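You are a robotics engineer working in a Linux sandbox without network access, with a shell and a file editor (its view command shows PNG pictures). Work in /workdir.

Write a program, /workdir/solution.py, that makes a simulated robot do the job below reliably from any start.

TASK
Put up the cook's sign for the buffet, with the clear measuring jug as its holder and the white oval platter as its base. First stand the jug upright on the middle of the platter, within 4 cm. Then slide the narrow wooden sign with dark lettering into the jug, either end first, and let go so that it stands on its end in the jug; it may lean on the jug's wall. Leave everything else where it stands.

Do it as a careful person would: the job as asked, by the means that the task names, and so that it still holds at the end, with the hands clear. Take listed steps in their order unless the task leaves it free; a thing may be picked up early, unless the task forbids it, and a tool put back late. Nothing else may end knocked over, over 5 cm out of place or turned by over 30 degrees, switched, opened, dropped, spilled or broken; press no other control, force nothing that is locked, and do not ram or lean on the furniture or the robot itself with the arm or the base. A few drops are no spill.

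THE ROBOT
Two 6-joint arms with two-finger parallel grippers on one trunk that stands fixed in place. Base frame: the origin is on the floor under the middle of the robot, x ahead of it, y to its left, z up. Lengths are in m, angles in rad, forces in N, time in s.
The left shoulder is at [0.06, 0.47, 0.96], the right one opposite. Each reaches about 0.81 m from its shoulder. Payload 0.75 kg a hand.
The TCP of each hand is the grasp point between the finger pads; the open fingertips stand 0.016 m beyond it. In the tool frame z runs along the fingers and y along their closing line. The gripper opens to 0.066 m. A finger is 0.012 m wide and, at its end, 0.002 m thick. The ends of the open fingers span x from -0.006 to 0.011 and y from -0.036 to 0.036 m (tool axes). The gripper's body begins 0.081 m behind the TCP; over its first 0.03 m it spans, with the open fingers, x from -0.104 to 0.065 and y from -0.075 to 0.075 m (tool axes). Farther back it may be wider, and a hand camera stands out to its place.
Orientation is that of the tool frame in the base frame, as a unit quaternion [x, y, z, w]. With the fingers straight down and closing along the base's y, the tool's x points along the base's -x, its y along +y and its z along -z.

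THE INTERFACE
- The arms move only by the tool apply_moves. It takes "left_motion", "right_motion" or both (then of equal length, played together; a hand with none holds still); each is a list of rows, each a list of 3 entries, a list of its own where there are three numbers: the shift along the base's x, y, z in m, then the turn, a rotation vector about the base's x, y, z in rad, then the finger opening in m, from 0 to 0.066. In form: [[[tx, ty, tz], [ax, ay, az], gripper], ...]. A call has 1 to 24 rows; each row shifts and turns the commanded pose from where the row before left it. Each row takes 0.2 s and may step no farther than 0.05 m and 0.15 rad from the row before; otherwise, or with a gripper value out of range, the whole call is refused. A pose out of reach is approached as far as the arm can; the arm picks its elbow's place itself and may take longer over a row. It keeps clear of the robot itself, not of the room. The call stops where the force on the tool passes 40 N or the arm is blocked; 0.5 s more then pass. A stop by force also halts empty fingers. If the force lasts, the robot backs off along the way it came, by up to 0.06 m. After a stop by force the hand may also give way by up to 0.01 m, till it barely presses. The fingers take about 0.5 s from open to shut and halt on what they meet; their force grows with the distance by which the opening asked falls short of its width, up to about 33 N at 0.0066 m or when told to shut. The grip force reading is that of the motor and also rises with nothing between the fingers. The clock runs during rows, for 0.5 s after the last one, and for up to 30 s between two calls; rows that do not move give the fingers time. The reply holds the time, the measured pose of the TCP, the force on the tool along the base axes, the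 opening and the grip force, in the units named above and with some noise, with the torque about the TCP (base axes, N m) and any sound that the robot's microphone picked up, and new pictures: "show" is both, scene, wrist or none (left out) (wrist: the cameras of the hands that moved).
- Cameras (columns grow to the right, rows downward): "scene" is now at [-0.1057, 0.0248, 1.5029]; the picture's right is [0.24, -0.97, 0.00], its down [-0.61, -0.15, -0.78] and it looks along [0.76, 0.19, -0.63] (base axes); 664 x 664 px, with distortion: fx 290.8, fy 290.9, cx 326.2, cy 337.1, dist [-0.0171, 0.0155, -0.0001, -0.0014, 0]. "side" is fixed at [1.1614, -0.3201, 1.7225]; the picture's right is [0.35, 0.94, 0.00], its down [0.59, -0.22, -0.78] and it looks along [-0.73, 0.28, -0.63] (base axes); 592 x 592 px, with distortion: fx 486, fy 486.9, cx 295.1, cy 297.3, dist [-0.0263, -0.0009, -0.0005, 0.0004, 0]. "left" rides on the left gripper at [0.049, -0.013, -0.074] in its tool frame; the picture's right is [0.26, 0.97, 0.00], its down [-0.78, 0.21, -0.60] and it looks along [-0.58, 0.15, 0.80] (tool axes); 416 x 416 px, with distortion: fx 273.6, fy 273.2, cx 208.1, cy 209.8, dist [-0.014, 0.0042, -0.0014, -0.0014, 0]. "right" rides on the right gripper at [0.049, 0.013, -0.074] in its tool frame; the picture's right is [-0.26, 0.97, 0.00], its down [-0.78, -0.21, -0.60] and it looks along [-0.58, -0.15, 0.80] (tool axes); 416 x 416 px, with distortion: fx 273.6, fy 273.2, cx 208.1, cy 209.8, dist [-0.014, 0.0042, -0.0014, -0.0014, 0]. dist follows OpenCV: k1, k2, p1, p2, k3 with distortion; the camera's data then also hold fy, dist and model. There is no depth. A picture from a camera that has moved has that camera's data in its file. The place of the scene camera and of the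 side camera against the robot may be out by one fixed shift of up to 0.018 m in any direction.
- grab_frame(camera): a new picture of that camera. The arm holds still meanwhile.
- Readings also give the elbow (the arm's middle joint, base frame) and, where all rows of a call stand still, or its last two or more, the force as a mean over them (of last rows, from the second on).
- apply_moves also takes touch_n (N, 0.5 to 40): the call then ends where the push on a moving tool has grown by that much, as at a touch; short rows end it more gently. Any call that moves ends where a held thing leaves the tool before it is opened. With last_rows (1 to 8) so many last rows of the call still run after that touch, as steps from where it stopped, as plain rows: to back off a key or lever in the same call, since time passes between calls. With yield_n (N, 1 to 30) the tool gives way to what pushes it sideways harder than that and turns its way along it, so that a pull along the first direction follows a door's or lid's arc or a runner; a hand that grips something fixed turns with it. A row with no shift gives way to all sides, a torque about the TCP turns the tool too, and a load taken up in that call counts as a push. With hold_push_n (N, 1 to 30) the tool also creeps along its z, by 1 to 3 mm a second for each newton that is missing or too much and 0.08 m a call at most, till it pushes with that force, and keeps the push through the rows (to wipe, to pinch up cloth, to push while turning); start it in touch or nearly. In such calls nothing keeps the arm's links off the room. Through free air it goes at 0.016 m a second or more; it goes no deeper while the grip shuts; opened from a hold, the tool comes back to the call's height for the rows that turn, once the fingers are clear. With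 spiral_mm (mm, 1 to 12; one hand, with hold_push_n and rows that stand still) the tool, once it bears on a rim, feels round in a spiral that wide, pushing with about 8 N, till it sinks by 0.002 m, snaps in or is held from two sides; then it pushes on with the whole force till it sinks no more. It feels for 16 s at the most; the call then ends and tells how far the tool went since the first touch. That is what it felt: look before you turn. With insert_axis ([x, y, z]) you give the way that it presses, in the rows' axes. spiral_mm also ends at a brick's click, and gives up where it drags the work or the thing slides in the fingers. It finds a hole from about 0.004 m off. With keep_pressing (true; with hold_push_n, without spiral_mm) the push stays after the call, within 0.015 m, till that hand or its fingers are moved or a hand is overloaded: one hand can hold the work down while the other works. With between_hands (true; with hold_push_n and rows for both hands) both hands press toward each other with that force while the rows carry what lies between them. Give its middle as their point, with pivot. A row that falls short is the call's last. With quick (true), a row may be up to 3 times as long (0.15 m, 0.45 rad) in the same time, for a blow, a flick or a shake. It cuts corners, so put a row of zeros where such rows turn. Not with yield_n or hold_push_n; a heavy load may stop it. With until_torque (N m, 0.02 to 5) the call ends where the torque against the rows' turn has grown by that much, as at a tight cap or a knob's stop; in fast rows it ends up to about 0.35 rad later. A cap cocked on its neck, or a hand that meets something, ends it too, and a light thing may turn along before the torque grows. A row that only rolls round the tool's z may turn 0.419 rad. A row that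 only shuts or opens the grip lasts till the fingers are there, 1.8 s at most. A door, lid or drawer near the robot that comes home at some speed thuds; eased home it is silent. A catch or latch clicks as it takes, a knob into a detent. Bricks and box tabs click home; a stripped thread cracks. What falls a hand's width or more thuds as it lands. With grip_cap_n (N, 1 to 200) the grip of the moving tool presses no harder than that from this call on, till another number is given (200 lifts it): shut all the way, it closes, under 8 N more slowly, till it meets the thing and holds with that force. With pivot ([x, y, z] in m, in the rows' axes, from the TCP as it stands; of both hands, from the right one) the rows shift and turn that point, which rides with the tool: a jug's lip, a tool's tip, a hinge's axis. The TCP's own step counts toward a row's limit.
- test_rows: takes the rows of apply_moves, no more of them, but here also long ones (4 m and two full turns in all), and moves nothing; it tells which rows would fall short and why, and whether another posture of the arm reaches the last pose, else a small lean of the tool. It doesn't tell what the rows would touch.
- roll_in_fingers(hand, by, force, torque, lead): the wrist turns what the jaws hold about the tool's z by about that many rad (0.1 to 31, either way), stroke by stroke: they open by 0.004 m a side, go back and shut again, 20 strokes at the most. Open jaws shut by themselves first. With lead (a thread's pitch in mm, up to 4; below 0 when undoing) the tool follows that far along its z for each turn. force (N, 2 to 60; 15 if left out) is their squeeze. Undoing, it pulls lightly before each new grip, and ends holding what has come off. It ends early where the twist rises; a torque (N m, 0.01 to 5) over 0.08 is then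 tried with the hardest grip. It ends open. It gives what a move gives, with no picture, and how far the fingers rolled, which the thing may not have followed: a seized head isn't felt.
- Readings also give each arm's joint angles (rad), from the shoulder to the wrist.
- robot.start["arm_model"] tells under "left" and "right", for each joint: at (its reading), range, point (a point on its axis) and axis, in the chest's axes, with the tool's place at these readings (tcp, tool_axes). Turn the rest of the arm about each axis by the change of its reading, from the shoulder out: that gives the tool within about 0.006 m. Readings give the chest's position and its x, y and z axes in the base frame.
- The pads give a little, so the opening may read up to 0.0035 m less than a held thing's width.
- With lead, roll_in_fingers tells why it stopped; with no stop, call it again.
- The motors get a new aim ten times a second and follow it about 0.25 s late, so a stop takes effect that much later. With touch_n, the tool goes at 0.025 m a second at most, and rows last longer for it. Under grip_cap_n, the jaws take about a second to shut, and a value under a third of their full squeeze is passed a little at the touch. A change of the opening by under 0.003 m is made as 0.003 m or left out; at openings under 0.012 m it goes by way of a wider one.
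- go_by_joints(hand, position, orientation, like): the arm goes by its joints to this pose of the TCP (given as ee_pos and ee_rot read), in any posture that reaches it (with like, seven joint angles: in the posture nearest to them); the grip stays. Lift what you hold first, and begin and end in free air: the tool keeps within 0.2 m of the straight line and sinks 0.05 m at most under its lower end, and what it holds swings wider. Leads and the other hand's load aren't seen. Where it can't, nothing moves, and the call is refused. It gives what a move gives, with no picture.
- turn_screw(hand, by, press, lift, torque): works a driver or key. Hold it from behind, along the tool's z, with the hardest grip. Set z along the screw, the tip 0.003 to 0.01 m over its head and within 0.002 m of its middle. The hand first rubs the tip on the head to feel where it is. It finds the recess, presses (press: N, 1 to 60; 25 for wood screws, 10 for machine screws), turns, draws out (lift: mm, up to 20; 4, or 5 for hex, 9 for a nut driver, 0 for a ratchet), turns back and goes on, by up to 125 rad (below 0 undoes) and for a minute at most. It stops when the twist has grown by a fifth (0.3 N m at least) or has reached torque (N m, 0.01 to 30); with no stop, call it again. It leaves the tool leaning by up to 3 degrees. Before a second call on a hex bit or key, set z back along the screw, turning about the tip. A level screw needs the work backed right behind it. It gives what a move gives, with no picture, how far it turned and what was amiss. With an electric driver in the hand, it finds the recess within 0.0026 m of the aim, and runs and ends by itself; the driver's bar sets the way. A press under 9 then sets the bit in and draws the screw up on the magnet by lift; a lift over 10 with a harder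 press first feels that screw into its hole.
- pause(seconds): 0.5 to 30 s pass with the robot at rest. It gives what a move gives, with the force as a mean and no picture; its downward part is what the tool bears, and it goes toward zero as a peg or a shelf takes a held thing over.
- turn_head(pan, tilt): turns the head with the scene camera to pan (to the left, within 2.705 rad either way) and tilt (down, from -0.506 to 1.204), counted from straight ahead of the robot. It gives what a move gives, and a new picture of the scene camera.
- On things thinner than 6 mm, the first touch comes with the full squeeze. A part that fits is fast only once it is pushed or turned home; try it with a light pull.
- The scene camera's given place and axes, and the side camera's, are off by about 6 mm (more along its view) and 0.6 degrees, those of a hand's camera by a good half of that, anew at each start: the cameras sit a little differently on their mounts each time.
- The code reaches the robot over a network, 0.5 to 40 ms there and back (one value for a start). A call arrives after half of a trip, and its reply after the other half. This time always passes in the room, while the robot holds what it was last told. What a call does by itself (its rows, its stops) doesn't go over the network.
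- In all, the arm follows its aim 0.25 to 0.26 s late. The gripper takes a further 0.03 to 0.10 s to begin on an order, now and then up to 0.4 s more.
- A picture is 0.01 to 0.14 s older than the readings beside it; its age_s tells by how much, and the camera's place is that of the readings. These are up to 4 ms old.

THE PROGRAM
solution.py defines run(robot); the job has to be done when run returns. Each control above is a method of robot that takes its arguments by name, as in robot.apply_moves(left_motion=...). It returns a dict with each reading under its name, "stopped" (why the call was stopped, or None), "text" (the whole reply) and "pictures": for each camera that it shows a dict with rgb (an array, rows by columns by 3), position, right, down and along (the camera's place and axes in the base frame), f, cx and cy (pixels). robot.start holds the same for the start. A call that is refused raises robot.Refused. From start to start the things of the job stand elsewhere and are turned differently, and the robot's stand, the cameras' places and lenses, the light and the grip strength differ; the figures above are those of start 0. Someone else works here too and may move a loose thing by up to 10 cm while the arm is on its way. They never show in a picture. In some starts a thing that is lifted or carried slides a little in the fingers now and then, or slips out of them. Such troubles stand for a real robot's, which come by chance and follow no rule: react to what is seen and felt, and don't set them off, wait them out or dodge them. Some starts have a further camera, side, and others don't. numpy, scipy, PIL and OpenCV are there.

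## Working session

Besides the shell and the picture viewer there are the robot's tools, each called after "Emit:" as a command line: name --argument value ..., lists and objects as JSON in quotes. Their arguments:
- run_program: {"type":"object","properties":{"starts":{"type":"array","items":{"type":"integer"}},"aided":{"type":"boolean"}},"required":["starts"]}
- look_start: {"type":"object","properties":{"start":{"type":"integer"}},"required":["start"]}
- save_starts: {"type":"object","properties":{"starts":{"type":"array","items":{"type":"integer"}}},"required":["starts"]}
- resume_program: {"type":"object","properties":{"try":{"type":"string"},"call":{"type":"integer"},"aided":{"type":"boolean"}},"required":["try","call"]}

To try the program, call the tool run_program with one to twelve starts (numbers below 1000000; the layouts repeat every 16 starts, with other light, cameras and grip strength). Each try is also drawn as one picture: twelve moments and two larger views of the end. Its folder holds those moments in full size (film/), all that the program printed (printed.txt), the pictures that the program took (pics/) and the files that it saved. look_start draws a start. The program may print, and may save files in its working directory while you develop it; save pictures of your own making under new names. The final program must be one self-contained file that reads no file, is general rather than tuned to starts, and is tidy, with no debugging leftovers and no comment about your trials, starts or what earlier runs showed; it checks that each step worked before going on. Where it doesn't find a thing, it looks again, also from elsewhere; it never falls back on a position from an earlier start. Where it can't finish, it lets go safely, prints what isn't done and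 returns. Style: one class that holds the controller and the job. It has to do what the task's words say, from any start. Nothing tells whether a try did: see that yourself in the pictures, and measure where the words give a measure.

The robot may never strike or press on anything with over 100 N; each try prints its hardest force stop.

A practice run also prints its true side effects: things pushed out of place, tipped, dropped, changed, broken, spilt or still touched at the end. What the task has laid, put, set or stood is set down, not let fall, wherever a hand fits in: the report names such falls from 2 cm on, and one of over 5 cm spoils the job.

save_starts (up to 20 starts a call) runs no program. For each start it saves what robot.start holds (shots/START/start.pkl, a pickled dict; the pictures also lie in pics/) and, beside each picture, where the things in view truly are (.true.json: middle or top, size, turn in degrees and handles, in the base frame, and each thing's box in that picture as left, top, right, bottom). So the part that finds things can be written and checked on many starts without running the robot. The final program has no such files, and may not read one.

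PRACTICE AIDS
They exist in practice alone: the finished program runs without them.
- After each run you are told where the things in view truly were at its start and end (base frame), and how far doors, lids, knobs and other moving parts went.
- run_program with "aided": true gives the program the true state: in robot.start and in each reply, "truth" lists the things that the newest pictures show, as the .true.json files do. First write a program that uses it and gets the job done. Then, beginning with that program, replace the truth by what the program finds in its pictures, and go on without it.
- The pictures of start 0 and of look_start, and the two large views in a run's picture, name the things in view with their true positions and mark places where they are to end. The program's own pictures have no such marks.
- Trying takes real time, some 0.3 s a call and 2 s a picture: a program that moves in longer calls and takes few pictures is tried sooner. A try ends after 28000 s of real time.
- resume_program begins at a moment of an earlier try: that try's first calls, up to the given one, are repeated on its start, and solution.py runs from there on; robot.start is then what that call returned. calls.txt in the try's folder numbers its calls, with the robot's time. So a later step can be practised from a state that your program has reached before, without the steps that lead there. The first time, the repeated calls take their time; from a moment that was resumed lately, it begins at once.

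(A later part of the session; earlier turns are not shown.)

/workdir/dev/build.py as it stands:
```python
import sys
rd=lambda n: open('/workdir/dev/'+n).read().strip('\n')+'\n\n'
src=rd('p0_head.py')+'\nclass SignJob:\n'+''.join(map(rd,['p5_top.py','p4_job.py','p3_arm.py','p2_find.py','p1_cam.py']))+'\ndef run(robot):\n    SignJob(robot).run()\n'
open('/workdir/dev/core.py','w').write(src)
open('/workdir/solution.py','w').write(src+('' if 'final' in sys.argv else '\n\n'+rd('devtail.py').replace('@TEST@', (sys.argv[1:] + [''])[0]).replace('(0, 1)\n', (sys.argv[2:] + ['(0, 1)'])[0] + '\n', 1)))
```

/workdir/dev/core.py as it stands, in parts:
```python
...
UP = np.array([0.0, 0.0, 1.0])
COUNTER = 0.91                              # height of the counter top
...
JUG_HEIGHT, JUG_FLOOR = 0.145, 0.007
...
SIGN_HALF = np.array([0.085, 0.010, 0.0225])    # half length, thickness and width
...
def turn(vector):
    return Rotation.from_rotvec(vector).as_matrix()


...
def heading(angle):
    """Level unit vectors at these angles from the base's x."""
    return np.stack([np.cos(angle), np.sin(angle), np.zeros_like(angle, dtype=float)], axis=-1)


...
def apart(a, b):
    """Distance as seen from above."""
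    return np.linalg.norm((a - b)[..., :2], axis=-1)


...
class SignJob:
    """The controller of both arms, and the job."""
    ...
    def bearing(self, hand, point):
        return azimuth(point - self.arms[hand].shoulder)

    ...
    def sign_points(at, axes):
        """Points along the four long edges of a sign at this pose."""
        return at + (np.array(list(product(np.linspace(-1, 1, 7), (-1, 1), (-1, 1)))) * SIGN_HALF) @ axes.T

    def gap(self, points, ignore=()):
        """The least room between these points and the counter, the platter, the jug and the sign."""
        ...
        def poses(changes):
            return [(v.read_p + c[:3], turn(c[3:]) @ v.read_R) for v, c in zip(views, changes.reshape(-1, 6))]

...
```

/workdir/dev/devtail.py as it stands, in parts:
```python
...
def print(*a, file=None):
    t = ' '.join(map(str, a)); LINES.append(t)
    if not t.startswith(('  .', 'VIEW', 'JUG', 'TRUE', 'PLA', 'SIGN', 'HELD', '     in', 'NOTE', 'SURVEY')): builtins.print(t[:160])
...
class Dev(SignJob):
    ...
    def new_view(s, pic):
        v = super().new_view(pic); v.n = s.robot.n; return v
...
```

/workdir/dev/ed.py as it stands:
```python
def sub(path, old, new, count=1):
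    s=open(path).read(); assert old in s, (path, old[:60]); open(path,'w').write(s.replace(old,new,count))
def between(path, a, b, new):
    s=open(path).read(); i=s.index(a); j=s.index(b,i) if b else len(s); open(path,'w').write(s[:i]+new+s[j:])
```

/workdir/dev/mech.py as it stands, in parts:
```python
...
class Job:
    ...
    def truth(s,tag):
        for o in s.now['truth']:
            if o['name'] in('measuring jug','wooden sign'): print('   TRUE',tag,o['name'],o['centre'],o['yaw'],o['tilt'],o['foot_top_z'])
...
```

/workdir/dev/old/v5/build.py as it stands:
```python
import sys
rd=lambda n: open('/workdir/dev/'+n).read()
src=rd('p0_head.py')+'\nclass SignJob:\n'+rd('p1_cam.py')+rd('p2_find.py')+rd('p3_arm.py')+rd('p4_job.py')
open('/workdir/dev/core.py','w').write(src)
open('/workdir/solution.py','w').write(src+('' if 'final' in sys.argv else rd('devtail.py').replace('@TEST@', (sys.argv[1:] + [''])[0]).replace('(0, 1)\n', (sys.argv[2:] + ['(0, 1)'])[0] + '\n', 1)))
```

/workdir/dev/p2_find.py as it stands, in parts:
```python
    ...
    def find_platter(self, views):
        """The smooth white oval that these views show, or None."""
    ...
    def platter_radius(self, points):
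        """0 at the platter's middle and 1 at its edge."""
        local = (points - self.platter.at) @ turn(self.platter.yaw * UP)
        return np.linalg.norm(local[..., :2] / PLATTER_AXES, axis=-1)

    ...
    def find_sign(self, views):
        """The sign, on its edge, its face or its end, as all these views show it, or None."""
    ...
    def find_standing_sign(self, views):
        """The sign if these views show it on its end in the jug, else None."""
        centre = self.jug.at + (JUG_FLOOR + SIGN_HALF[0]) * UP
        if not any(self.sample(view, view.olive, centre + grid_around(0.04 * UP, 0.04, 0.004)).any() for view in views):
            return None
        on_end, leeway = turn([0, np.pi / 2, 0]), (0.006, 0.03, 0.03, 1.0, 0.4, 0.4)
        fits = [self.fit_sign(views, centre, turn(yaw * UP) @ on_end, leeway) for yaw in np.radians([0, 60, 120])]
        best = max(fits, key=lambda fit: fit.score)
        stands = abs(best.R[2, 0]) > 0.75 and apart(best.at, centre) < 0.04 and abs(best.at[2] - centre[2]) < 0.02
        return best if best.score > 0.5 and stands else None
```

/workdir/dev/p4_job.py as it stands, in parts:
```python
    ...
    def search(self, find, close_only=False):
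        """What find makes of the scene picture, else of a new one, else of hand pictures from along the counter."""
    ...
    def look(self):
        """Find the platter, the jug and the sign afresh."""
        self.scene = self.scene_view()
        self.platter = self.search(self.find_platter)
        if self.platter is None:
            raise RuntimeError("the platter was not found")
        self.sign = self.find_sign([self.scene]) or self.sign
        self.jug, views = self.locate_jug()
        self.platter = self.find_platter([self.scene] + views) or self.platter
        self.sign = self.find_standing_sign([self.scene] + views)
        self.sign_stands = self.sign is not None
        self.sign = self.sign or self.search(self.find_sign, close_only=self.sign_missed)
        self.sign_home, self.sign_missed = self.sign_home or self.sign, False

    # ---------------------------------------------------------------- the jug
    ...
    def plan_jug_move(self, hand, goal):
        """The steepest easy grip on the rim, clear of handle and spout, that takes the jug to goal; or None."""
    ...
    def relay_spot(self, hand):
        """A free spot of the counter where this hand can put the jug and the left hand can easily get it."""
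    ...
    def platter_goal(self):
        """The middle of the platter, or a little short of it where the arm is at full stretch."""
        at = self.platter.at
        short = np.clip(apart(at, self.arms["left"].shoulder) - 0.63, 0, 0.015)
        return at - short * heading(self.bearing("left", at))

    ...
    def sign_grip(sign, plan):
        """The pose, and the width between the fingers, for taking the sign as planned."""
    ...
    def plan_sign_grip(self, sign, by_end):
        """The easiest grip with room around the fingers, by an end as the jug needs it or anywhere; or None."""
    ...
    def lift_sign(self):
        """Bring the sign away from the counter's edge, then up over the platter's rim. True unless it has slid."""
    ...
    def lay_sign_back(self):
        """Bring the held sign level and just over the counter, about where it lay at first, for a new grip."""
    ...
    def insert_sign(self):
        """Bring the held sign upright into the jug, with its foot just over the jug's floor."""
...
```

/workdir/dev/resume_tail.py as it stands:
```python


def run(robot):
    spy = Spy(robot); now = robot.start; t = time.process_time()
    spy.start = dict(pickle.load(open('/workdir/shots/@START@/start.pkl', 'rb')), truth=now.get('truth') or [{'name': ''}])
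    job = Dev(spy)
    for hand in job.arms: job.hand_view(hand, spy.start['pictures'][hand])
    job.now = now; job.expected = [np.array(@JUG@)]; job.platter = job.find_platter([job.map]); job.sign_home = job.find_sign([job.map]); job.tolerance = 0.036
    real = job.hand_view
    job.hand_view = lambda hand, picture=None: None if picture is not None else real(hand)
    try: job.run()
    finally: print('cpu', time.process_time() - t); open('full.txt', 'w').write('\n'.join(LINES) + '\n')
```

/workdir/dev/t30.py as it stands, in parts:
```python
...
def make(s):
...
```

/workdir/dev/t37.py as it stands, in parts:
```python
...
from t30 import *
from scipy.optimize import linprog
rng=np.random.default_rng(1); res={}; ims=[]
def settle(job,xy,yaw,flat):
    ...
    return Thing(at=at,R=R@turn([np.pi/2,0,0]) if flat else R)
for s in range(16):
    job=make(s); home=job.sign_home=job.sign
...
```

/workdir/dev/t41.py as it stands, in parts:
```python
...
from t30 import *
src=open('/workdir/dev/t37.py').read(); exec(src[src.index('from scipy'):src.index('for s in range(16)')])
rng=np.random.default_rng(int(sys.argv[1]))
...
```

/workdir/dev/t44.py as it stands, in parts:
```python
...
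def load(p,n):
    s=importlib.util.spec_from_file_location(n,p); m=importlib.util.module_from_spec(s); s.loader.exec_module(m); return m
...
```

```bash
cd /workdir/dev; cat > t45.py <<'E'
# standing and crowded signs: is there a plan?
from t30 import *
src=open('/workdir/dev/t37.py').read(); exec(src[src.index('from scipy'):src.index('for s in range(16)')])
rng=np.random.default_rng(3)
def go(job,sg,into):
    job.sign=sg; plan=job.plan_sign_grip(sg,True) or job.plan_sign_grip(sg,False)
    if not plan: return 'none'
    kind='end' if plan.by_end else 'any'
    grip,width=job.sign_grip(sg,plan); p,R=grip
    job.arms['left'].load=Thing(name='sign',trail=[grip],at=R.T@(sg.at-p)*(1,0,1),R=R.T@sg.R*(-plan.end,-plan.end,1)); job.sign=None
    cur=[grip]
    def glide(hand,poses,*a): cur[0]=poses[-1]
    job.glide=job.reach=glide; job.check_held_sign=job.check_jug_stayed=lambda:None; job.pose=lambda h:cur[0]
    job.lift_sign()
    try: job.insert_sign() if kind=='end' and into else job.lay_sign_back()
    except RuntimeError: kind+=' noway'
    job.arms['left'].load=None
    return kind
for s in range(16):
    job=make(s); home=job.sign_home=job.sign; yaw=job.jug.yaw+0.3
    n=0
    while n<(4 if sys.argv[1]=='stand' else 12):
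        job.jug=Thing(at=job.platter_goal(),yaw=yaw); job.sign=None
        if sys.argv[1]=='stand':
            t=rng.uniform(0,1); xy=(home.at*(1-t)+t*(job.jug.at-0.14*heading(job.bearing('left',job.jug.at))))[:2]+rng.normal(0,0.04,2)
            sg=Thing(at=np.append(xy,COUNTER+0.085),R=turn(rng.uniform(0,6.3)*UP)@turn([0,np.pi/2,0]))
            if job.platter_radius(sg.at)<1.1: continue
            n+=1; k=go(job,sg,True)
        else:
            a=job.bearing('left',job.jug.at)+np.pi+rng.normal(0,0.9)
            sg=settle(job,(job.jug.at+rng.uniform(0.062,0.1)*heading(a)+rng.normal(0,0.02,3))[:2],a+np.pi/2+rng.normal(0,0.3),rng.random()<0.6)
            if sg is None or job.platter_radius(sg.at)>1 or job.gap(job.sign_points(sg.at,sg.R),['counter','platter'])<0: continue
            n+=1; k=go(job,sg,True)
            if k=='none':
                job.sign=sg; spot=job.relay_spot('left'); plan=job.plan_jug_move('left',spot)
                if not plan: k='none, jug stuck'
                else:
                    job.jug=Thing(at=spot,yaw=plan.last_yaw); k='aside, '+go(job,sg,False); job.sign=home
                    back=job.plan_jug_move('left',job.platter_goal()); k+=' back' if back else ' NOT back'
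                print(s,k,sg.at.round(3),spot.round(2),plan and round(plan.cost,1),flush=True)
        res[k]=res.get(k,0)+1
print(res)
E
python3 t45.py stand > /tmp/a.txt 2>&1 & python3 t45.py crowd > /tmp/b.txt 2>&1; wait; cat /tmp/a.txt /tmp/b.txt | cut -c1-200
```

```text
{'end': 58, 'any': 6}
0 aside, any back [0.618 0.409 0.95 ] [0.45 0.44 0.91] 0.9
1 aside, any back [0.657 0.405 0.939] [0.47 0.48 0.91] 0.9
3 aside, none back [0.579 0.296 0.944] [0.49 0.42 0.91] 2.8
4 aside, end back [0.47  0.324 0.941] [0.39 0.51 0.91] 0.9
8 aside, any back [0.516 0.256 0.939] [0.46 0.45 0.91] 0.9
8 aside, end back [0.572 0.177 0.941] [0.43 0.4  0.91] 0.9
8 aside, any back [0.525 0.225 0.939] [0.43 0.4  0.91] 0.9
8 aside, any back [0.495 0.258 0.946] [0.48 0.47 0.91] 0.9
9 aside, any back [0.482 0.338 0.941] [0.37 0.51 0.91] 0.9
10 aside, none back [0.607 0.318 0.952] [0.47 0.33 0.91] 2.6
10 aside, none back [0.552 0.22  0.942] [0.55 0.43 0.91] 2.6
10 aside, none back [0.562 0.262 0.942] [0.45 0.35 0.91] 2.6
10 aside, none back [0.556 0.254 0.944] [0.42 0.31 0.91] 2.6
10 aside, none back [0.557 0.261 0.944] [0.43 0.32 0.91] 2.6
10 aside, none back [0.721 0.285 0.959] [0.47 0.33 0.91] 2.6
10 aside, none back [0.558 0.242 0.942] [0.44 0.33 0.91] 2.6
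12 aside, end back [0.647 0.505 0.943] [0.51 0.19 0.91] 0.9
12 aside, none back [0.726 0.408 0.942] [0.5  0.56 0.91] 0.9
12 aside, any back [0.578 0.437 0.939] [0.51 0.19 0.91] 0.9
13 aside, any back [0.42  0.217 0.939] [0.37 0.42 0.91] 0.9
13 aside, end back [0.409 0.232 0.942] [0.6  0.44 0.91] 0.9
13 aside, end back [0.406 0.23  0.944] [0.6  0.44 0.91] 0.9
14 aside, end back [0.518 0.23  0.938] [0.46 0.38 0.91] 0.9
14 aside, end back [0.599 0.261 0.951] [0.46 0.38 0.91] 0.9
15 aside, any back [0.462 0.297 0.944] [0.44 0.5  0.91] 0.9
15 aside, any back [0.574 0.397 0.943] [0.36 0.36 0.91] 0.9
15 aside, any back [0.507 0.218 0.953] [0.36 0.36 0.91] 0.9
{'end': 158, 'any': 7, 'aside, any back': 11, 'aside, none back': 9, 'aside, end back': 7}
```

```bash
cd /workdir/dev; cat > t46.py <<'E'
# old against new sign finder on logged pictures, single views
import sys,pickle,glob,numpy as np,importlib.util,time
np.set_printoptions(precision=3,suppress=True,linewidth=200)
sys.path.insert(0,'/workdir/dev'); import core as m
for run in sys.argv[1:]:
    log=pickle.load(open(run+'/log.pkl','rb'))
    mp=[e[2]['map'] for e in log if e[0]=='view'][-1]
    j=m.SignJob.__new__(m.SignJob); j.platter=j.jug=j.sign=j.sign_home=None
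    j.map=j.scene=j.new_view(log[0][2]['pictures']['scene']); j.map.p,j.map.R=mp; j.platter=j.find_platter([j.scene])
    j.sign_home=j.find_sign([j.scene]); truth=None; tot=0; last=None
    for i,e in enumerate(log):
        if e[0]=='grab_frame':
            for o in e[2].get('truth') or []:
                if o['name']=='wooden sign': truth=o
            cam=e[1]['camera']; v=j.new_view(e[2]['pictures'][cam])
            v.p,v.R=mp if cam=='scene' else (log[i+1][2]['p'],log[i+1][2]['R'])
            if cam=='scene': last=v
            if truth is None or e[2]['left_opening']<0.06: continue
            for vs in ([v],)+(([last,v],) if '146' in run and cam!='scene' and truth['centre'][2]>0.98 else ()):
                f=j.find_sign(vs); tot+=1
                up=f and abs(f.R[2,0])>0.7
                if up or (truth['centre'][2]>0.98 and truth['centre'][2]<1.0): print(run[-12:],i,cam,len(vs),'truth z',truth['centre'][2],f and f"{f.score:.2f} up={up} {((f.at-truth['centre'])*1000).round()}",flush=True)
    print(run,tot)
E
(python3 t46.py ../runs/038_start146 ../runs/038_start160 ../runs/038_start161 ../runs/037_start146 > /tmp/a.txt 2>&1 &  python3 t46.py ../runs/038_start16[2345] > /tmp/b.txt 2>&1; wait); cat /tmp/a.txt /tmp/b.txt
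```

```text
Traceback (most recent call last):
  File "/workdir/dev/t46.py", line 18, in <module>
    if truth is None or e[2]['left_opening']<0.06: continue
                        ~~~~^^^^^^^^^^^^^^^^
KeyError: 'left_opening'
Traceback (most recent call last):
  File "/workdir/dev/t46.py", line 18, in <module>
    if truth is None or e[2]['left_opening']<0.06: continue
                        ~~~~^^^^^^^^^^^^^^^^
KeyError: 'left_opening'
```

```bash
cd /workdir/dev; sed -i "s/ or e\[2\]\['left_opening'\]<0.06: continue/ or op<0.06: continue/; s/^        if e\[0\]=='grab_frame':/        op=e[2].get('left_opening',op if i else 0.066)\n        if e[0]=='grab_frame':/" t46.py
(python3 t46.py ../runs/038_start146 ../runs/038_start160 ../runs/038_start161 ../runs/037_start146 > /tmp/a.txt 2>&1 &  python3 t46.py ../runs/038_start16[2345] > /tmp/b.txt 2>&1; wait); cat /tmp/a.txt /tmp/b.txt
```

```text
038_start146 122 scene 1 truth z 0.995 0.94 up=True [ 5. -2. -0.]
038_start146 125 left 1 truth z 0.995 0.90 up=True [ 1. -3. -0.]
038_start146 125 left 2 truth z 0.995 0.90 up=True [ 4. -3. -0.]
038_start146 128 left 1 truth z 0.995 0.98 up=True [ 6. -8. -0.]
038_start146 128 left 2 truth z 0.995 0.94 up=True [ 4. -2.  0.]
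038_start146 133 left 1 truth z 0.995 0.96 up=True [ 5. -3. -0.]
038_start146 133 left 2 truth z 0.995 0.80 up=True [ 4. -1. -0.]
038_start146 139 scene 1 truth z 0.995 0.94 up=True [ 4. -2. -0.]
038_start146 142 left 1 truth z 0.995 0.92 up=True [ 4. -3. -0.]
038_start146 142 left 2 truth z 0.995 0.91 up=True [ 4. -3. -1.]
038_start146 145 left 1 truth z 0.995 0.98 up=True [ 6. -7. -0.]
038_start146 145 left 2 truth z 0.995 0.93 up=True [ 5. -2.  0.]
038_start146 150 left 1 truth z 0.995 0.89 up=True [ 5. -4. -0.]
038_start146 150 left 2 truth z 0.995 0.86 up=True [ 4. -3. -0.]
038_start146 153 left 1 truth z 0.995 None
038_start146 153 left 2 truth z 0.995 0.94 up=True [ 4. -2. -0.]
038_start146 156 left 1 truth z 0.995 0.97 up=True [ 4. -2. -0.]
038_start146 156 left 2 truth z 0.995 0.94 up=True [ 5. -2. -0.]
038_start146 159 left 1 truth z 0.995 0.98 up=True [ 5. -2. -0.]
038_start146 159 left 2 truth z 0.995 0.93 up=True [ 5. -2. -0.]
038_start146 165 scene 1 truth z 0.995 0.94 up=True [ 4. -2.  0.]
038_start146 168 left 1 truth z 0.995 0.92 up=True [ 3. -4. -1.]
038_start146 168 left 2 truth z 0.995 0.92 up=True [ 4. -3. -1.]
038_start146 171 left 1 truth z 0.995 0.98 up=True [  7. -10.  -0.]
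038_start146 171 left 2 truth z 0.995 0.94 up=True [ 5. -2. -0.]
038_start146 176 left 1 truth z 0.995 0.87 up=True [ 5. -4. -0.]
038_start146 176 left 2 truth z 0.995 0.84 up=True [ 4. -3. -0.]
038_start146 179 left 1 truth z 0.995 None
038_start146 179 left 2 truth z 0.995 0.93 up=True [ 4. -2. -0.]
038_start146 182 left 1 truth z 0.995 0.97 up=True [ 4. -2. -0.]
038_start146 182 left 2 truth z 0.995 0.94 up=True [ 5. -2. -0.]
038_start146 185 left 1 truth z 0.995 0.98 up=True [ 5. -3. -0.]
038_start146 185 left 2 truth z 0.995 0.93 up=True [ 5. -2. -0.]
038_start146 191 scene 1 truth z 0.995 0.94 up=True [ 4. -2. -0.]
038_start146 194 left 1 truth z 0.995 0.90 up=True [ 4. -3. -1.]
038_start146 194 left 2 truth z 0.995 0.89 up=True [ 4. -3. -1.]
038_start146 197 left 1 truth z 0.995 0.98 up=True [ 6. -6. -0.]
038_start146 197 left 2 truth z 0.995 0.94 up=True [ 4. -2. -0.]
038_start146 202 left 1 truth z 0.995 0.89 up=True [ 5. -4. -0.]
038_start146 202 left 2 truth z 0.995 0.87 up=True [ 5. -3. -0.]
038_start146 205 left 1 truth z 0.995 None
038_start146 205 left 2 truth z 0.995 0.94 up=True [ 4. -2. -0.]
038_start146 208 left 1 truth z 0.995 0.97 up=True [ 4. -2. -0.]
038_start146 208 left 2 truth z 0.995 0.94 up=True [ 5. -2. -0.]
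038_start146 211 left 1 truth z 0.995 0.98 up=True [ 4. -3. -0.]
038_start146 211 left 2 truth z 0.995 0.93 up=True [ 4. -2. -0.]
../runs/038_start146 64
038_start160 217 left 1 truth z 1.005 0.95 up=True [-6.  5. -4.]
038_start160 220 left 1 truth z 1.005 0.95 up=True [-6.  4. -4.]
../runs/038_start160 34
038_start161 167 left 1 truth z 1.005 0.97 up=True [-5.  3. -4.]
038_start161 170 left 1 truth z 1.005 0.97 up=True [-5.  2. -3.]
../runs/038_start161 24
037_start146 228 left 1 truth z 0.94 0.84 up=True [ 9. 20. 62.]
037_start146 248 left 1 truth z 0.94 0.95 up=True [-3. 16. 93.]
037_start146 268 left 1 truth z 0.94 0.84 up=True [ 9. 20. 62.]
../runs/037_start146 48
038_start162 249 left 1 truth z 1.005 0.95 up=True [ 3. -0. -4.]
038_start162 252 left 1 truth z 1.005 0.97 up=True [ 4. -0. -4.]
../runs/038_start162 39
038_start163 174 left 1 truth z 1.005 0.95 up=True [-4. -5. -4.]
038_start163 177 left 1 truth z 1.005 0.90 up=True [-2. -2. -5.]
../runs/038_start163 27
038_start164 222 left 1 truth z 1.005 0.96 up=True [ 7. -4. -4.]
038_start164 225 left 1 truth z 1.005 0.95 up=True [ 8. -4. -4.]
../runs/038_start164 34
038_start165 174 left 1 truth z 1.005 0.96 up=True [-3.  3. -4.]
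038_start165 177 left 1 truth z 1.005 0.98 up=True [-3.  4. -4.]
../runs/038_start165 27
```

```bash
cd /workdir/dev; cat > e52.py <<'E'
from ed import *
between('p2_find.py','        stands = abs(best.R[2, 0]) > 0.75',None,'''        return best if best.score > 0.5 and self.in_jug(best) else None

    def in_jug(self, sign):
        """True if the sign is on its end, with its middle within the jug and its foot on the jug's floor."""
        height = sign.at[2] - self.jug.at[2] - JUG_FLOOR
        return abs(sign.R[2, 0]) > 0.75 and apart(sign.at, self.jug.at) < 0.04 and abs(height - SIGN_HALF[0]) < 0.02
''')
sub('p4_job.py','''        self.sign_stands = self.sign is not None
        self.sign = self.sign or self.search(self.find_sign, close_only=self.sign_missed)
''','''        self.sign = self.sign or self.search(self.find_sign, close_only=self.sign_missed)
        self.sign_stands = self.sign is not None and self.in_jug(self.sign)
''')
E
python3 e52.py; python3 build.py sign "(14, 44)"; awk 'length>120' core.py; sed 's/@START@/146/; s/@JUG@/[0.52, 0.216, 0.916]/' resume_tail.py >> ../solution.py; sed -n 86,100p ../runs/038_start146/calls.txt; sed -n 96,108p ../runs/038_start158/calls.txt; ls ../shots | tr '\n' ' '
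```

```text
86 117.2 s grab_frame
87 122.8 s apply_moves
88 124.1 s apply_moves
89 126.8 s apply_moves
90 127.6 s apply_moves
91 129.5 s apply_moves
92 130.8 s apply_moves
93 132.4 s go_by_joints
94 133.9 s go_by_joints
95 135.8 s apply_moves
96 135.8 s grab_frame
97 138.5 s go_by_joints
98 140.2 s go_by_joints
99 140.2 s grab_frame
100 141.8 s go_by_joints
96 139.1 s apply_moves
97 139.9 s apply_moves
98 141.6 s apply_moves
99 143.1 s apply_moves
100 144.7 s go_by_joints
101 146.3 s go_by_joints
102 147.8 s apply_moves
103 147.9 s grab_frame
104 150.6 s go_by_joints
105 152.4 s go_by_joints
106 152.4 s grab_frame
107 154.3 s go_by_joints
108 154.3 s grab_frame
0 1 10 11 12 13 14 15 16 17 18 19 2 20 21 22 23 24 25 26 27 28 29 3 30 31 31215 32 33 34 35 36 37 38 39 4 40 41 42 43 44 45 46 47 48 49 5 50 51 52 53 54 55 56 57 58 59 6 60 61 62 63 64 65 66 67 68 69 7 70 71 72 73 74 75 8 9 
```

Emit:
save_starts --starts '[146,158]'

```text
shots/146: start.pkl, pics/000_scene.true.json, pics/000_right.true.json, pics/000_left.true.json, pics/000_side.true.json
shots/158: start.pkl, pics/000_scene.true.json, pics/000_right.true.json, pics/000_left.true.json, pics/000_side.true.json
```

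Emit:
resume_program --try "038_start146" --call 95 --aided true

```text
start 146: the program ran to its end; ended at 199 s after 42 calls; force stops 0; side effects: none; picture: runs/040_start146/film.png
truly, at the start (base frame, m): measuring jug middle [0.535, -0.098, 0.982], turned -111.0 degrees; serving platter middle [0.52, 0.22, 0.924], turned -90.0 degrees; wooden sign middle [0.294, 0.249, 0.932], turned -118.0 degrees; dial middle [0.57, -0.51, 0.958], turned to 0.0 degrees (shut 0.0, open 355.0); kitchen timer middle [0.57, -0.51, 0.927], turned -105.0 degrees; sauce bowl middle [0.59, -0.3, 0.933], turned -90.0 degrees; sauce spoon middle [0.61, -0.4, 0.919], turned 3.0 degrees; green tomato slice middle [0.6, 0.659, 0.92], turned 98.0 degrees; pan unit drawer middle [0.506, 0.37, 0.786], slid to 0.0 (shut 0.0, open 0.495)
truly, at the end (base frame, m): measuring jug middle [0.521, 0.208, 0.989], turned -64.0 degrees; serving platter middle [0.52, 0.22, 0.924], turned -90.0 degrees; wooden sign middle [0.509, 0.22, 1.005], turned 91.0 degrees; dial middle [0.57, -0.51, 0.958], turned to 0.0 degrees (shut 0.0, open 355.0); kitchen timer middle [0.57, -0.51, 0.927], turned -105.0 degrees; sauce bowl middle [0.59, -0.3, 0.933], turned -90.0 degrees; sauce spoon middle [0.61, -0.4, 0.919], turned 3.0 degrees; green tomato slice middle [0.6, 0.659, 0.92], turned 98.0 degrees; pan unit drawer middle [0.506, 0.37, 0.786], slid to 0.0 (shut 0.0, open 0.495)
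truly, parts that move: dial turns from 0 (shut) to 355 (open) degrees: 0 at the start, 0 to 0 on the way, 0 at the end; pan unit drawer slides from 0 (shut) to 495 (open) mm: 0 at the start, 0 to 0 on the way, 0 at the end; ketchup bottle flip lid turns from 0 (shut) to 150 (open) degrees: -0 at the start, -0 to -0 on the way, -0 at the end; top linen unit drawer slides from 0 (shut) to 495 (open) mm: 0 at the start, 0 to 0 on the way, 0 at the end; tongs lock ring slides from 0 (shut) to 13 (open) mm: -0 at the start, -0 to -0 on the way, -0 at the end; heat dial turns from 0 (shut) to 220 (open) degrees: 40 at the start, 40 to 40 on the way, 40 at the end; second linen unit drawer slides from 0 (shut) to 495 (open) mm: 0 at the start, 0 to 0 on the way, 0 at the end
INJECT at row 30 [0.515 0.221 1.21 ]
Trouble: the sign slipped out of the left hand
Done.
cpu 22.711905064
```

```bash
cd /workdir/dev; python3 build.py none; sed 's/@START@/158/; s/@JUG@/[0.586, 0.172, 0.916]/' resume_tail.py >> ../solution.py
```

```text
(no output)
```

Emit:
resume_program --try "038_start158" --call 102 --aided true

```text
start 158: the program ran to its end; ended at 360 s after 145 calls; force stops 0; side effects: none; picture: runs/041_start158/film.png
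truly, at the start (base frame, m): measuring jug middle [0.458, -0.131, 0.982], turned -175.0 degrees; serving platter middle [0.57, 0.17, 0.924], turned -90.0 degrees; wooden sign middle [0.373, 0.195, 0.932], turned -104.0 degrees; dial middle [0.62, -0.56, 0.958], turned to 0.0 degrees (shut 0.0, open 355.0); kitchen timer middle [0.62, -0.56, 0.927], turned -105.0 degrees; sauce bowl middle [0.64, -0.35, 0.933], turned -90.0 degrees; green tomato slice middle [0.65, 0.609, 0.92], turned 98.0 degrees
truly, at the end (base frame, m): measuring jug middle [0.565, 0.17, 0.989], turned -161.0 degrees; serving platter middle [0.57, 0.17, 0.924], turned -90.0 degrees; wooden sign middle [0.575, 0.174, 1.005], turned 13.0 degrees; dial middle [0.62, -0.56, 0.958], turned to 0.0 degrees (shut 0.0, open 355.0); kitchen timer middle [0.62, -0.56, 0.927], turned -105.0 degrees; sauce bowl middle [0.64, -0.35, 0.933], turned -90.0 degrees; green tomato slice middle [0.65, 0.609, 0.92], turned 98.0 degrees
truly, parts that move: dial turns from 0 (shut) to 355 (open) degrees: 0 at the start, 0 to 0 on the way, 0 at the end; top linen unit drawer slides from 0 (shut) to 495 (open) mm: 0 at the start, 0 to 0 on the way, 0 at the end; ketchup bottle flip lid turns from 0 (shut) to 150 (open) degrees: -0 at the start, -0 to -0 on the way, -0 at the end; tongs lock ring slides from 0 (shut) to 13 (open) mm: -0 at the start, -0 to -0 on the way, -0 at the end; second linen unit drawer slides from 0 (shut) to 495 (open) mm: 0 at the start, 0 to 0 on the way, 0 at the end; pan unit drawer slides from 0 (shut) to 495 (open) mm: 0 at the start, 0 to 0 on the way, 0 at the end; heat dial turns from 0 (shut) to 220 (open) degrees: 40 at the start, 40 to 40 on the way, 40 at the end
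MAKE ROOM
LAY BACK
CHOSE left [0.568 0.168 0.916] 27
Done.
cpu 51.765659367
```

```bash
cd /workdir/dev; mkdir -p old/v9; cp p*.py old/v9/; python3 build.py sign "(24, 48)"
```

```text
(no output)
```

Emit:
run_program --starts '[166,167,168,169,170,171,172,173,174,175]' --aided true

```text
start 166: the program ran to its end; ended at 358 s after 229 calls; force stops 0; side effects: none; picture: runs/042_start166/film.png
truly, at the start (base frame, m): measuring jug middle [0.452, -0.03, 0.982], turned 45.0 degrees; serving platter middle [0.579, 0.335, 0.924], turned 94.0 degrees; wooden sign middle [0.377, 0.349, 0.932], turned -117.0 degrees; dial middle [0.67, -0.36, 0.958], turned to 0.0 degrees (shut 0.0, open 355.0); kitchen timer middle [0.67, -0.36, 0.927], turned -105.0 degrees
truly, at the end (base frame, m): measuring jug middle [0.595, 0.329, 0.989], turned 102.0 degrees; serving platter middle [0.581, 0.329, 0.924], turned 92.0 degrees; wooden sign middle [0.593, 0.32, 1.005], turned -98.0 degrees; dial middle [0.67, -0.36, 0.958], turned to 0.0 degrees (shut 0.0, open 355.0)
truly, parts that move: dial turns from 0 (shut) to 355 (open) degrees: 0 at the start, 0 to 0 on the way, 0 at the end; top linen unit drawer slides from 0 (shut) to 495 (open) mm: 0 at the start, 0 to 0 on the way, 0 at the end; second linen unit drawer slides from 0 (shut) to 495 (open) mm: 0 at the start, 0 to 0 on the way, 0 at the end; tongs lock ring slides from 0 (shut) to 13 (open) mm: -0 at the start, -0 to -0 on the way, -0 at the end; pan unit drawer slides from 0 (shut) to 495 (open) mm: 0 at the start, 0 to 0 on the way, 0 at the end; heat dial turns from 0 (shut) to 220 (open) degrees: 40 at the start, 40 to 40 on the way, 40 at the end
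CHOSE right [0.41 0.02 0.91] 27
Trouble: the jug is no longer where it was
CHOSE right [0.41 0.02 0.91] 27
CHOSE left [0.58  0.332 0.916] 27
INJECT at row 44 [0.466 0.354 1.166]
Trouble: the sign slipped out of the left hand
Trouble: the sign slipped out of the left hand
Trouble: the jug is no longer where it was
LAY BACK
Done.
cpu 83.264138949

start 167: the program ran to its end; ended at 229 s after 153 calls; force stops 0; side effects: none; picture: runs/042_start167/film.png
truly, at the start (base frame, m): measuring jug middle [0.574, 0.002, 0.982], turned 42.0 degrees; serving platter middle [0.604, 0.323, 0.924], turned 81.0 degrees; wooden sign middle [0.381, 0.374, 0.932], turned 81.0 degrees; dial middle [0.67, -0.41, 0.958], turned to 0.0 degrees (shut 0.0, open 355.0); kitchen timer middle [0.67, -0.41, 0.927], turned -105.0 degrees
truly, at the end (base frame, m): measuring jug middle [0.614, 0.326, 0.989], turned 32.0 degrees; serving platter middle [0.604, 0.323, 0.924], turned 81.0 degrees; wooden sign middle [0.597, 0.321, 1.005], turned -144.0 degrees; dial middle [0.67, -0.41, 0.958], turned to 0.0 degrees (shut 0.0, open 355.0); kitchen timer middle [0.67, -0.41, 0.927], turned -105.0 degrees
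truly, parts that move: dial turns from 0 (shut) to 355 (open) degrees: 0 at the start, 0 to 0 on the way, 0 at the end; ketchup bottle flip lid turns from 0 (shut) to 150 (open) degrees: -0 at the start, -0 to -0 on the way, -0 at the end; top linen unit drawer slides from 0 (shut) to 495 (open) mm: 0 at the start, 0 to 0 on the way, 0 at the end; tongs lock ring slides from 0 (shut) to 13 (open) mm: -0 at the start, -0 to -0 on the way, -0 at the end; pan unit drawer slides from 0 (shut) to 495 (open) mm: 0 at the start, 0 to 0 on the way, 0 at the end; heat dial turns from 0 (shut) to 220 (open) degrees: 40 at the start, 40 to 40 on the way, 40 at the end; second linen unit drawer slides from 0 (shut) to 495 (open) mm: 0 at the start, 0 to 0 on the way, 0 at the end
CHOSE left pull 3.4846436177001134 [ 0.328 -0.909 -0.259]
CHOSE left [0.604 0.324 0.916] 27
INJECT at row 34 [0.461 0.43  1.101]
Trouble: the sign slipped out of the left hand
Trouble: the fingers did not get the sign
Done.
cpu 59.770867896

start 168: the program ran to its end; ended at 204 s after 131 calls; force stops 0; side effects: none; picture: runs/042_start168/film.png
truly, at the start (base frame, m): measuring jug middle [0.44, -0.118, 0.982], turned 127.0 degrees; serving platter middle [0.596, 0.267, 0.924], turned 92.0 degrees; wooden sign middle [0.388, 0.214, 0.932], turned -56.0 degrees; dial middle [0.67, -0.46, 0.958], turned to 0.0 degrees (shut 0.0, open 355.0); kitchen timer middle [0.67, -0.46, 0.927], turned -105.0 degrees
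truly, at the end (base frame, m): measuring jug middle [0.594, 0.263, 0.989], turned -150.0 degrees; serving platter middle [0.596, 0.267, 0.924], turned 92.0 degrees; wooden sign middle [0.602, 0.269, 1.005], turned -154.0 degrees; dial middle [0.67, -0.46, 0.958], turned to 0.0 degrees (shut 0.0, open 355.0); kitchen timer middle [0.67, -0.46, 0.927], turned -105.0 degrees
truly, parts that move: dial turns from 0 (shut) to 355 (open) degrees: 0 at the start, 0 to 0 on the way, 0 at the end; top linen unit drawer slides from 0 (shut) to 495 (open) mm: 0 at the start, 0 to 0 on the way, 0 at the end; second linen unit drawer slides from 0 (shut) to 495 (open) mm: 0 at the start, 0 to 0 on the way, 0 at the end; tongs lock ring slides from 0 (shut) to 13 (open) mm: -0 at the start, -0 to -0 on the way, -0 at the end; pan unit drawer slides from 0 (shut) to 495 (open) mm: 0 at the start, 0 to 0 on the way, 0 at the end; heat dial turns from 0 (shut) to 220 (open) degrees: 40 at the start, 40 to 40 on the way, 40 at the end
CHOSE right [0.41 0.02 0.91] 27
CHOSE left [0.6   0.256 0.916] 27
INJECT at row 31 [0.431 0.315 1.078]
Trouble: the sign slipped out of the left hand
Done.
cpu 51.617424411

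start 169: the program ran to its end; ended at 390 s after 269 calls; force stops 0; side effects: none; picture: runs/042_start169/film.png
truly, at the start (base frame, m): measuring jug middle [0.423, -0.077, 0.982], turned 123.0 degrees; serving platter middle [0.546, 0.401, 0.924], turned 95.0 degrees; wooden sign middle [0.36, 0.297, 0.932], turned 101.0 degrees; dial middle [0.62, -0.36, 0.958], turned to 0.0 degrees (shut 0.0, open 355.0); kitchen timer middle [0.62, -0.36, 0.927], turned -105.0 degrees
truly, at the end (base frame, m): measuring jug middle [0.569, 0.406, 0.989], turned 130.0 degrees; serving platter middle [0.546, 0.401, 0.924], turned 95.0 degrees; wooden sign middle [0.576, 0.397, 1.005], turned 76.0 degrees; dial middle [0.62, -0.36, 0.958], turned to 0.0 degrees (shut 0.0, open 355.0); kitchen timer middle [0.62, -0.36, 0.927], turned -105.0 degrees
truly, parts that move: dial turns from 0 (shut) to 355 (open) degrees: 0 at the start, 0 to 0 on the way, 0 at the end; ketchup bottle flip lid turns from 0 (shut) to 150 (open) degrees: -0 at the start, -0 to -0 on the way, -0 at the end; top linen unit drawer slides from 0 (shut) to 495 (open) mm: 0 at the start, 0 to 0 on the way, 0 at the end; second linen unit drawer slides from 0 (shut) to 495 (open) mm: 0 at the start, 0 to 0 on the way, 0 at the end; tongs lock ring slides from 0 (shut) to 13 (open) mm: -0 at the start, -0 to -0 on the way, -0 at the end; pan unit drawer slides from 0 (shut) to 495 (open) mm: 0 at the start, 0 to 0 on the way, 0 at the end; heat dial turns from 0 (shut) to 220 (open) degrees: 40 at the start, 40 to 40 on the way, 40 at the end
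CHOSE right [0.38 0.   0.91] 27
CHOSE left [0.548 0.396 0.916] 27
INJECT at row 44 [0.433 0.412 1.12 ]
Trouble: the sign slipped out of the left hand
Trouble: the fingers did not get the sign
Trouble: the sign is not where it was seen
Trouble: the left arm fell short
Trouble: the sign is not where it was seen
Trouble: the sign is not where it was seen
Trouble: the fingers did not get the sign
Done.
cpu 115.38286104299999

start 170: the program ran to its end; ended at 280 s after 182 calls; force stops 0; side effects: none; picture: runs/042_start170/film.png
truly, at the start (base frame, m): measuring jug middle [0.422, -0.227, 0.982], turned -121.0 degrees; serving platter middle [0.639, 0.208, 0.924], turned -91.0 degrees; wooden sign middle [0.475, 0.119, 0.932], turned 84.0 degrees; dial middle [0.67, -0.51, 0.958], turned to 0.0 degrees (shut 0.0, open 355.0); kitchen timer middle [0.67, -0.51, 0.927], turned -105.0 degrees
truly, at the end (base frame, m): measuring jug middle [0.635, 0.197, 0.989], turned -74.0 degrees; serving platter middle [0.639, 0.208, 0.924], turned -91.0 degrees; wooden sign middle [0.63, 0.212, 1.005], turned -114.0 degrees; dial middle [0.67, -0.51, 0.958], turned to 0.0 degrees (shut 0.0, open 355.0); kitchen timer middle [0.67, -0.51, 0.927], turned -105.0 degrees
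truly, parts that move: dial turns from 0 (shut) to 355 (open) degrees: 0 at the start, 0 to 0 on the way, 0 at the end; top linen unit drawer slides from 0 (shut) to 495 (open) mm: 0 at the start, 0 to 0 on the way, 0 at the end; tongs lock ring slides from 0 (shut) to 13 (open) mm: -0 at the start, -0 to -0 on the way, -0 at the end; pan unit drawer slides from 0 (shut) to 495 (open) mm: 0 at the start, 0 to 0 on the way, 0 at the end; heat dial turns from 0 (shut) to 220 (open) degrees: 40 at the start, 40 to 40 on the way, 40 at the end
CHOSE right [ 0.4  -0.03  0.91] 27
Trouble: the jug is no longer where it was
CHOSE right [ 0.4  -0.03  0.91] 27
CHOSE left [0.4  0.3  0.91] 27
CHOSE left [0.633 0.209 0.916] 35
INJECT at row 42 [0.506 0.294 1.114]
Trouble: the sign slipped out of the left hand
Done.
cpu 66.962906533

start 171: the program ran to its end; ended at 228 s after 151 calls; force stops 0; side effects: none; picture: runs/042_start171/film.png
truly, at the start (base frame, m): measuring jug middle [0.488, -0.233, 0.982], turned -117.0 degrees; serving platter middle [0.513, 0.105, 0.924], turned -80.0 degrees; wooden sign middle [0.268, 0.156, 0.932], turned -84.0 degrees; dial middle [0.57, -0.61, 0.958], turned to 0.0 degrees (shut 0.0, open 355.0); sauce bowl middle [0.59, -0.4, 0.933], turned -90.0 degrees; kitchen timer middle [0.57, -0.61, 0.927], turned -105.0 degrees; green tomato slice middle [0.6, 0.559, 0.92], turned 98.0 degrees; green tomato slice middle [0.593, 0.644, 0.92], turned 145.0 degrees; sauce spoon middle [0.61, -0.5, 0.919], turned 3.0 degrees; top linen unit drawer middle [0.505, -0.334, 0.78], slid to 0.0 (shut 0.0, open 0.495)
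truly, at the end (base frame, m): measuring jug middle [0.519, 0.092, 0.989], turned -66.0 degrees; serving platter middle [0.513, 0.105, 0.924], turned -80.0 degrees; wooden sign middle [0.512, 0.106, 1.005], turned 86.0 degrees; dial middle [0.57, -0.61, 0.958], turned to 0.0 degrees (shut 0.0, open 355.0); sauce bowl middle [0.59, -0.4, 0.933], turned -90.0 degrees; kitchen timer middle [0.57, -0.61, 0.927], turned -105.0 degrees; green tomato slice middle [0.6, 0.559, 0.92], turned 98.0 degrees; green tomato slice middle [0.593, 0.644, 0.92], turned 145.0 degrees; sauce spoon middle [0.61, -0.5, 0.919], turned 3.0 degrees
truly, parts that move: dial turns from 0 (shut) to 355 (open) degrees: 0 at the start, 0 to 0 on the way, 0 at the end; top linen unit drawer slides from 0 (shut) to 495 (open) mm: 0 at the start, 0 to 0 on the way, 0 at the end; ketchup bottle flip lid turns from 0 (shut) to 150 (open) degrees: -0 at the start, -0 to -0 on the way, -0 at the end; tongs lock ring slides from 0 (shut) to 13 (open) mm: -0 at the start, -0 to -0 on the way, -0 at the end; second linen unit drawer slides from 0 (shut) to 495 (open) mm: 0 at the start, 0 to 0 on the way, 0 at the end; pan unit drawer slides from 0 (shut) to 495 (open) mm: 0 at the start, 0 to 0 on the way, 0 at the end; heat dial turns from 0 (shut) to 220 (open) degrees: 40 at the start, 40 to 40 on the way, 40 at the end
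CHOSE right [ 0.35 -0.02  0.91] 27
Trouble: the jug is no longer where it was
CHOSE right [ 0.31 -0.04  0.91] 27
CHOSE left [0.516 0.108 0.916] 27
INJECT at row 29 [0.37  0.238 1.057]
Trouble: the sign slipped out of the left hand
Done.
cpu 58.378124997

start 172: the program ran to its end; ended at 286 s after 193 calls; force stops 0; side effects: none; picture: runs/042_start172/film.png
truly, at the start (base frame, m): measuring jug middle [0.471, -0.111, 0.982], turned -140.0 degrees; serving platter middle [0.64, 0.385, 0.924], turned -90.0 degrees; wooden sign middle [0.437, 0.362, 0.932], turned 70.0 degrees; dial middle [0.67, -0.41, 0.958], turned to 0.0 degrees (shut 0.0, open 355.0); kitchen timer middle [0.67, -0.41, 0.927], turned -105.0 degrees
truly, at the end (base frame, m): measuring jug middle [0.637, 0.361, 0.989], turned -84.0 degrees; serving platter middle [0.64, 0.385, 0.924], turned -90.0 degrees; wooden sign middle [0.632, 0.376, 1.005], turned 82.0 degrees; dial middle [0.67, -0.41, 0.958], turned to 0.0 degrees (shut 0.0, open 355.0); kitchen timer middle [0.67, -0.41, 0.927], turned -105.0 degrees
truly, parts that move: dial turns from 0 (shut) to 355 (open) degrees: 0 at the start, 0 to 0 on the way, 0 at the end; top linen unit drawer slides from 0 (shut) to 495 (open) mm: 0 at the start, 0 to 0 on the way, 0 at the end; tongs lock ring slides from 0 (shut) to 13 (open) mm: -0 at the start, -0 to -0 on the way, -0 at the end; ketchup bottle flip lid turns from 0 (shut) to 150 (open) degrees: -0 at the start, -0 to -0 on the way, -0 at the end; second linen unit drawer slides from 0 (shut) to 495 (open) mm: 0 at the start, 0 to 0 on the way, 0 at the end; pan unit drawer slides from 0 (shut) to 495 (open) mm: 0 at the start, 0 to 0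 on the way, 0 at the end; heat dial turns from 0 (shut) to 220 (open) degrees: 40 at the start, 40 to 40 on the way, 40 at the end
CHOSE right [0.4  0.02 0.91] 27
CHOSE left [0.644 0.388 0.916] 27
Trouble: the jug has slid in the fingers
CHOSE left [0.64  0.388 0.916] 27
CHOSE left [0.636 0.384 0.916] 31
INJECT at row 31 [0.454 0.314 1.102]
Trouble: the sign slipped out of the left hand
Done.
cpu 61.625794871

start 173: the program ran to its end; ended at 362 s after 216 calls; force stops 0; side effects: none; picture: runs/042_start173/film.png
truly, at the start (base frame, m): measuring jug middle [0.366, -0.126, 0.982], turned 100.0 degrees; serving platter middle [0.498, 0.233, 0.924], turned -88.0 degrees; wooden sign middle [0.306, 0.143, 0.932], turned -103.0 degrees; dial middle [0.57, -0.51, 0.958], turned to 0.0 degrees (shut 0.0, open 355.0); kitchen timer middle [0.57, -0.51, 0.927], turned -105.0 degrees; sauce bowl middle [0.59, -0.3, 0.933], turned -90.0 degrees; sauce spoon middle [0.61, -0.4, 0.919], turned 3.0 degrees; green tomato slice middle [0.6, 0.659, 0.92], turned 98.0 degrees; pan unit drawer middle [0.506, 0.37, 0.786], slid to 0.0 (shut 0.0, open 0.495)
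truly, at the end (base frame, m): measuring jug middle [0.508, 0.242, 0.989], turned 131.0 degrees; serving platter middle [0.497, 0.235, 0.924], turned -85.0 degrees; wooden sign middle [0.515, 0.23, 1.005], turned -31.0 degrees; dial middle [0.57, -0.51, 0.958], turned to 0.0 degrees (shut 0.0, open 355.0); kitchen timer middle [0.57, -0.51, 0.927], turned -105.0 degrees; sauce bowl middle [0.59, -0.3, 0.933], turned -90.0 degrees; green tomato slice middle [0.6, 0.659, 0.92], turned 98.0 degrees; sauce spoon middle [0.61, -0.4, 0.919], turned 3.0 degrees; pan unit drawer middle [0.506, 0.37, 0.786], slid to 0.0 (shut 0.0, open 0.495)
truly, parts that move: dial turns from 0 (shut) to 355 (open) degrees: 0 at the start, 0 to 0 on the way, 0 at the end; pan unit drawer slides from 0 (shut) to 495 (open) mm: 0 at the start, 0 to 0 on the way, 0 at the end; top linen unit drawer slides from 0 (shut) to 495 (open) mm: 0 at the start, 0 to 0 on the way, 0 at the end; ketchup bottle flip lid turns from 0 (shut) to 150 (open) degrees: -0 at the start, -0 to -0 on the way, -0 at the end; tongs lock ring slides from 0 (shut) to 13 (open) mm: -0 at the start, -0 to -0 on the way, -0 at the end; second linen unit drawer slides from 0 (shut) to 495 (open) mm: 0 at the start, 0 to 0 on the way, 0 at the end; heat dial turns from 0 (shut) to 220 (open) degrees: 40 at the start, 40 to 40 on the way, 40 at the end
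CHOSE right [0.4  0.01 0.91] 27
CHOSE left [0.5   0.228 0.916] 27
INJECT at row 36 [0.388 0.283 1.11 ]
Trouble: the sign slipped out of the left hand
Trouble: the jug is no longer where it was
LAY BACK
Trouble: the jug is no longer where it was
LAY BACK
Done.
cpu 87.218063622

start 174: the program ran to its end; ended at 237 s after 160 calls; force stops 0; side effects: none; picture: runs/042_start174/film.png
truly, at the start (base frame, m): measuring jug middle [0.458, -0.131, 0.982], turned -175.0 degrees; serving platter middle [0.57, 0.17, 0.924], turned -90.0 degrees; wooden sign middle [0.373, 0.195, 0.932], turned -104.0 degrees; dial middle [0.62, -0.56, 0.958], turned to 0.0 degrees (shut 0.0, open 355.0); kitchen timer middle [0.62, -0.56, 0.927], turned -105.0 degrees; sauce bowl middle [0.64, -0.35, 0.933], turned -90.0 degrees; green tomato slice middle [0.65, 0.609, 0.92], turned 98.0 degrees
truly, at the end (base frame, m): measuring jug middle [0.574, 0.169, 0.989], turned -151.0 degrees; serving platter middle [0.57, 0.17, 0.924], turned -90.0 degrees; wooden sign middle [0.585, 0.176, 1.005], turned -156.0 degrees; dial middle [0.62, -0.56, 0.958], turned to 0.0 degrees (shut 0.0, open 355.0); kitchen timer middle [0.62, -0.56, 0.927], turned -105.0 degrees; sauce bowl middle [0.64, -0.35, 0.933], turned -90.0 degrees; green tomato slice middle [0.65, 0.609, 0.92], turned 98.0 degrees
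truly, parts that move: dial turns from 0 (shut) to 355 (open) degrees: 0 at the start, 0 to 0 on the way, 0 at the end; top linen unit drawer slides from 0 (shut) to 495 (open) mm: 0 at the start, 0 to 0 on the way, 0 at the end; ketchup bottle flip lid turns from 0 (shut) to 150 (open) degrees: -0 at the start, -0 to -0 on the way, -0 at the end; tongs lock ring slides from 0 (shut) to 13 (open) mm: -0 at the start, -0 to -0 on the way, -0 at the end; second linen unit drawer slides from 0 (shut) to 495 (open) mm: 0 at the start, 0 to 0 on the way, 0 at the end; pan unit drawer slides from 0 (shut) to 495 (open) mm: 0 at the start, 0 to 0 on the way, 0 at the end; heat dial turns from 0 (shut) to 220 (open) degrees: 40 at the start, 40 to 40 on the way, 40 at the end
CHOSE right [ 0.36 -0.01  0.91] 27
CHOSE left [0.572 0.168 0.916] 27
CHOSE left [0.572 0.168 0.916] 31
INJECT at row 27 [0.443 0.287 1.078]
Trouble: the sign slipped out of the left hand
Done.
cpu 61.135680921

start 175: the program ran to its end; ended at 293 s after 183 calls; force stops 0; side effects: none; picture: runs/042_start175/film.png
truly, at the start (base frame, m): measuring jug middle [0.382, -0.151, 0.982], turned 107.0 degrees; serving platter middle [0.555, 0.303, 0.924], turned -92.0 degrees; wooden sign middle [0.312, 0.176, 0.932], turned -70.0 degrees; dial middle [0.57, -0.51, 0.958], turned to 0.0 degrees (shut 0.0, open 355.0); kitchen timer middle [0.57, -0.51, 0.927], turned -105.0 degrees; sauce bowl middle [0.59, -0.3, 0.933], turned -90.0 degrees; sauce spoon middle [0.61, -0.4, 0.919], turned 3.0 degrees; green tomato slice middle [0.6, 0.659, 0.92], turned 98.0 degrees; pan unit drawer middle [0.506, 0.37, 0.786], slid to 0.0 (shut 0.0, open 0.495)
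truly, at the end (base frame, m): measuring jug middle [0.562, 0.317, 0.989], turned 127.0 degrees; serving platter middle [0.555, 0.303, 0.924], turned -92.0 degrees; wooden sign middle [0.569, 0.305, 1.005], turned -39.0 degrees; dial middle [0.57, -0.51, 0.958], turned to 0.0 degrees (shut 0.0, open 355.0); kitchen timer middle [0.57, -0.51, 0.927], turned -105.0 degrees; sauce bowl middle [0.59, -0.3, 0.933], turned -90.0 degrees; sauce spoon middle [0.61, -0.4, 0.919], turned 3.0 degrees; green tomato slice middle [0.6, 0.659, 0.92], turned 98.0 degrees; pan unit drawer middle [0.506, 0.37, 0.786], slid to 0.0 (shut 0.0, open 0.495)
truly, parts that move: dial turns from 0 (shut) to 355 (open) degrees: 0 at the start, 0 to 0 on the way, 0 at the end; pan unit drawer slides from 0 (shut) to 495 (open) mm: 0 at the start, 0 to 0 on the way, 0 at the end; ketchup bottle flip lid turns from 0 (shut) to 150 (open) degrees: -0 at the start, -0 to -0 on the way, -0 at the end; top linen unit drawer slides from 0 (shut) to 495 (open) mm: 0 at the start, 0 to 0 on the way, 0 at the end; tongs lock ring slides from 0 (shut) to 13 (open) mm: -0 at the start, -0 to -0 on the way, -0 at the end; second linen unit drawer slides from 0 (shut) to 495 (open) mm: 0 at the start, 0 to 0 on the way, 0 at the end; heat dial turns from 0 (shut) to 220 (open) degrees: 40 at the start, 40 to 40 on the way, 40 at the end
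CHOSE right [ 0.33 -0.03  0.91] 27
CHOSE left [0.564 0.296 0.916] 27
INJECT at row 41 [0.421 0.287 1.108]
Trouble: the sign slipped out of the left hand
Trouble: the jug is no longer where it was
LAY BACK
Done.
cpu 73.89491234799999
```

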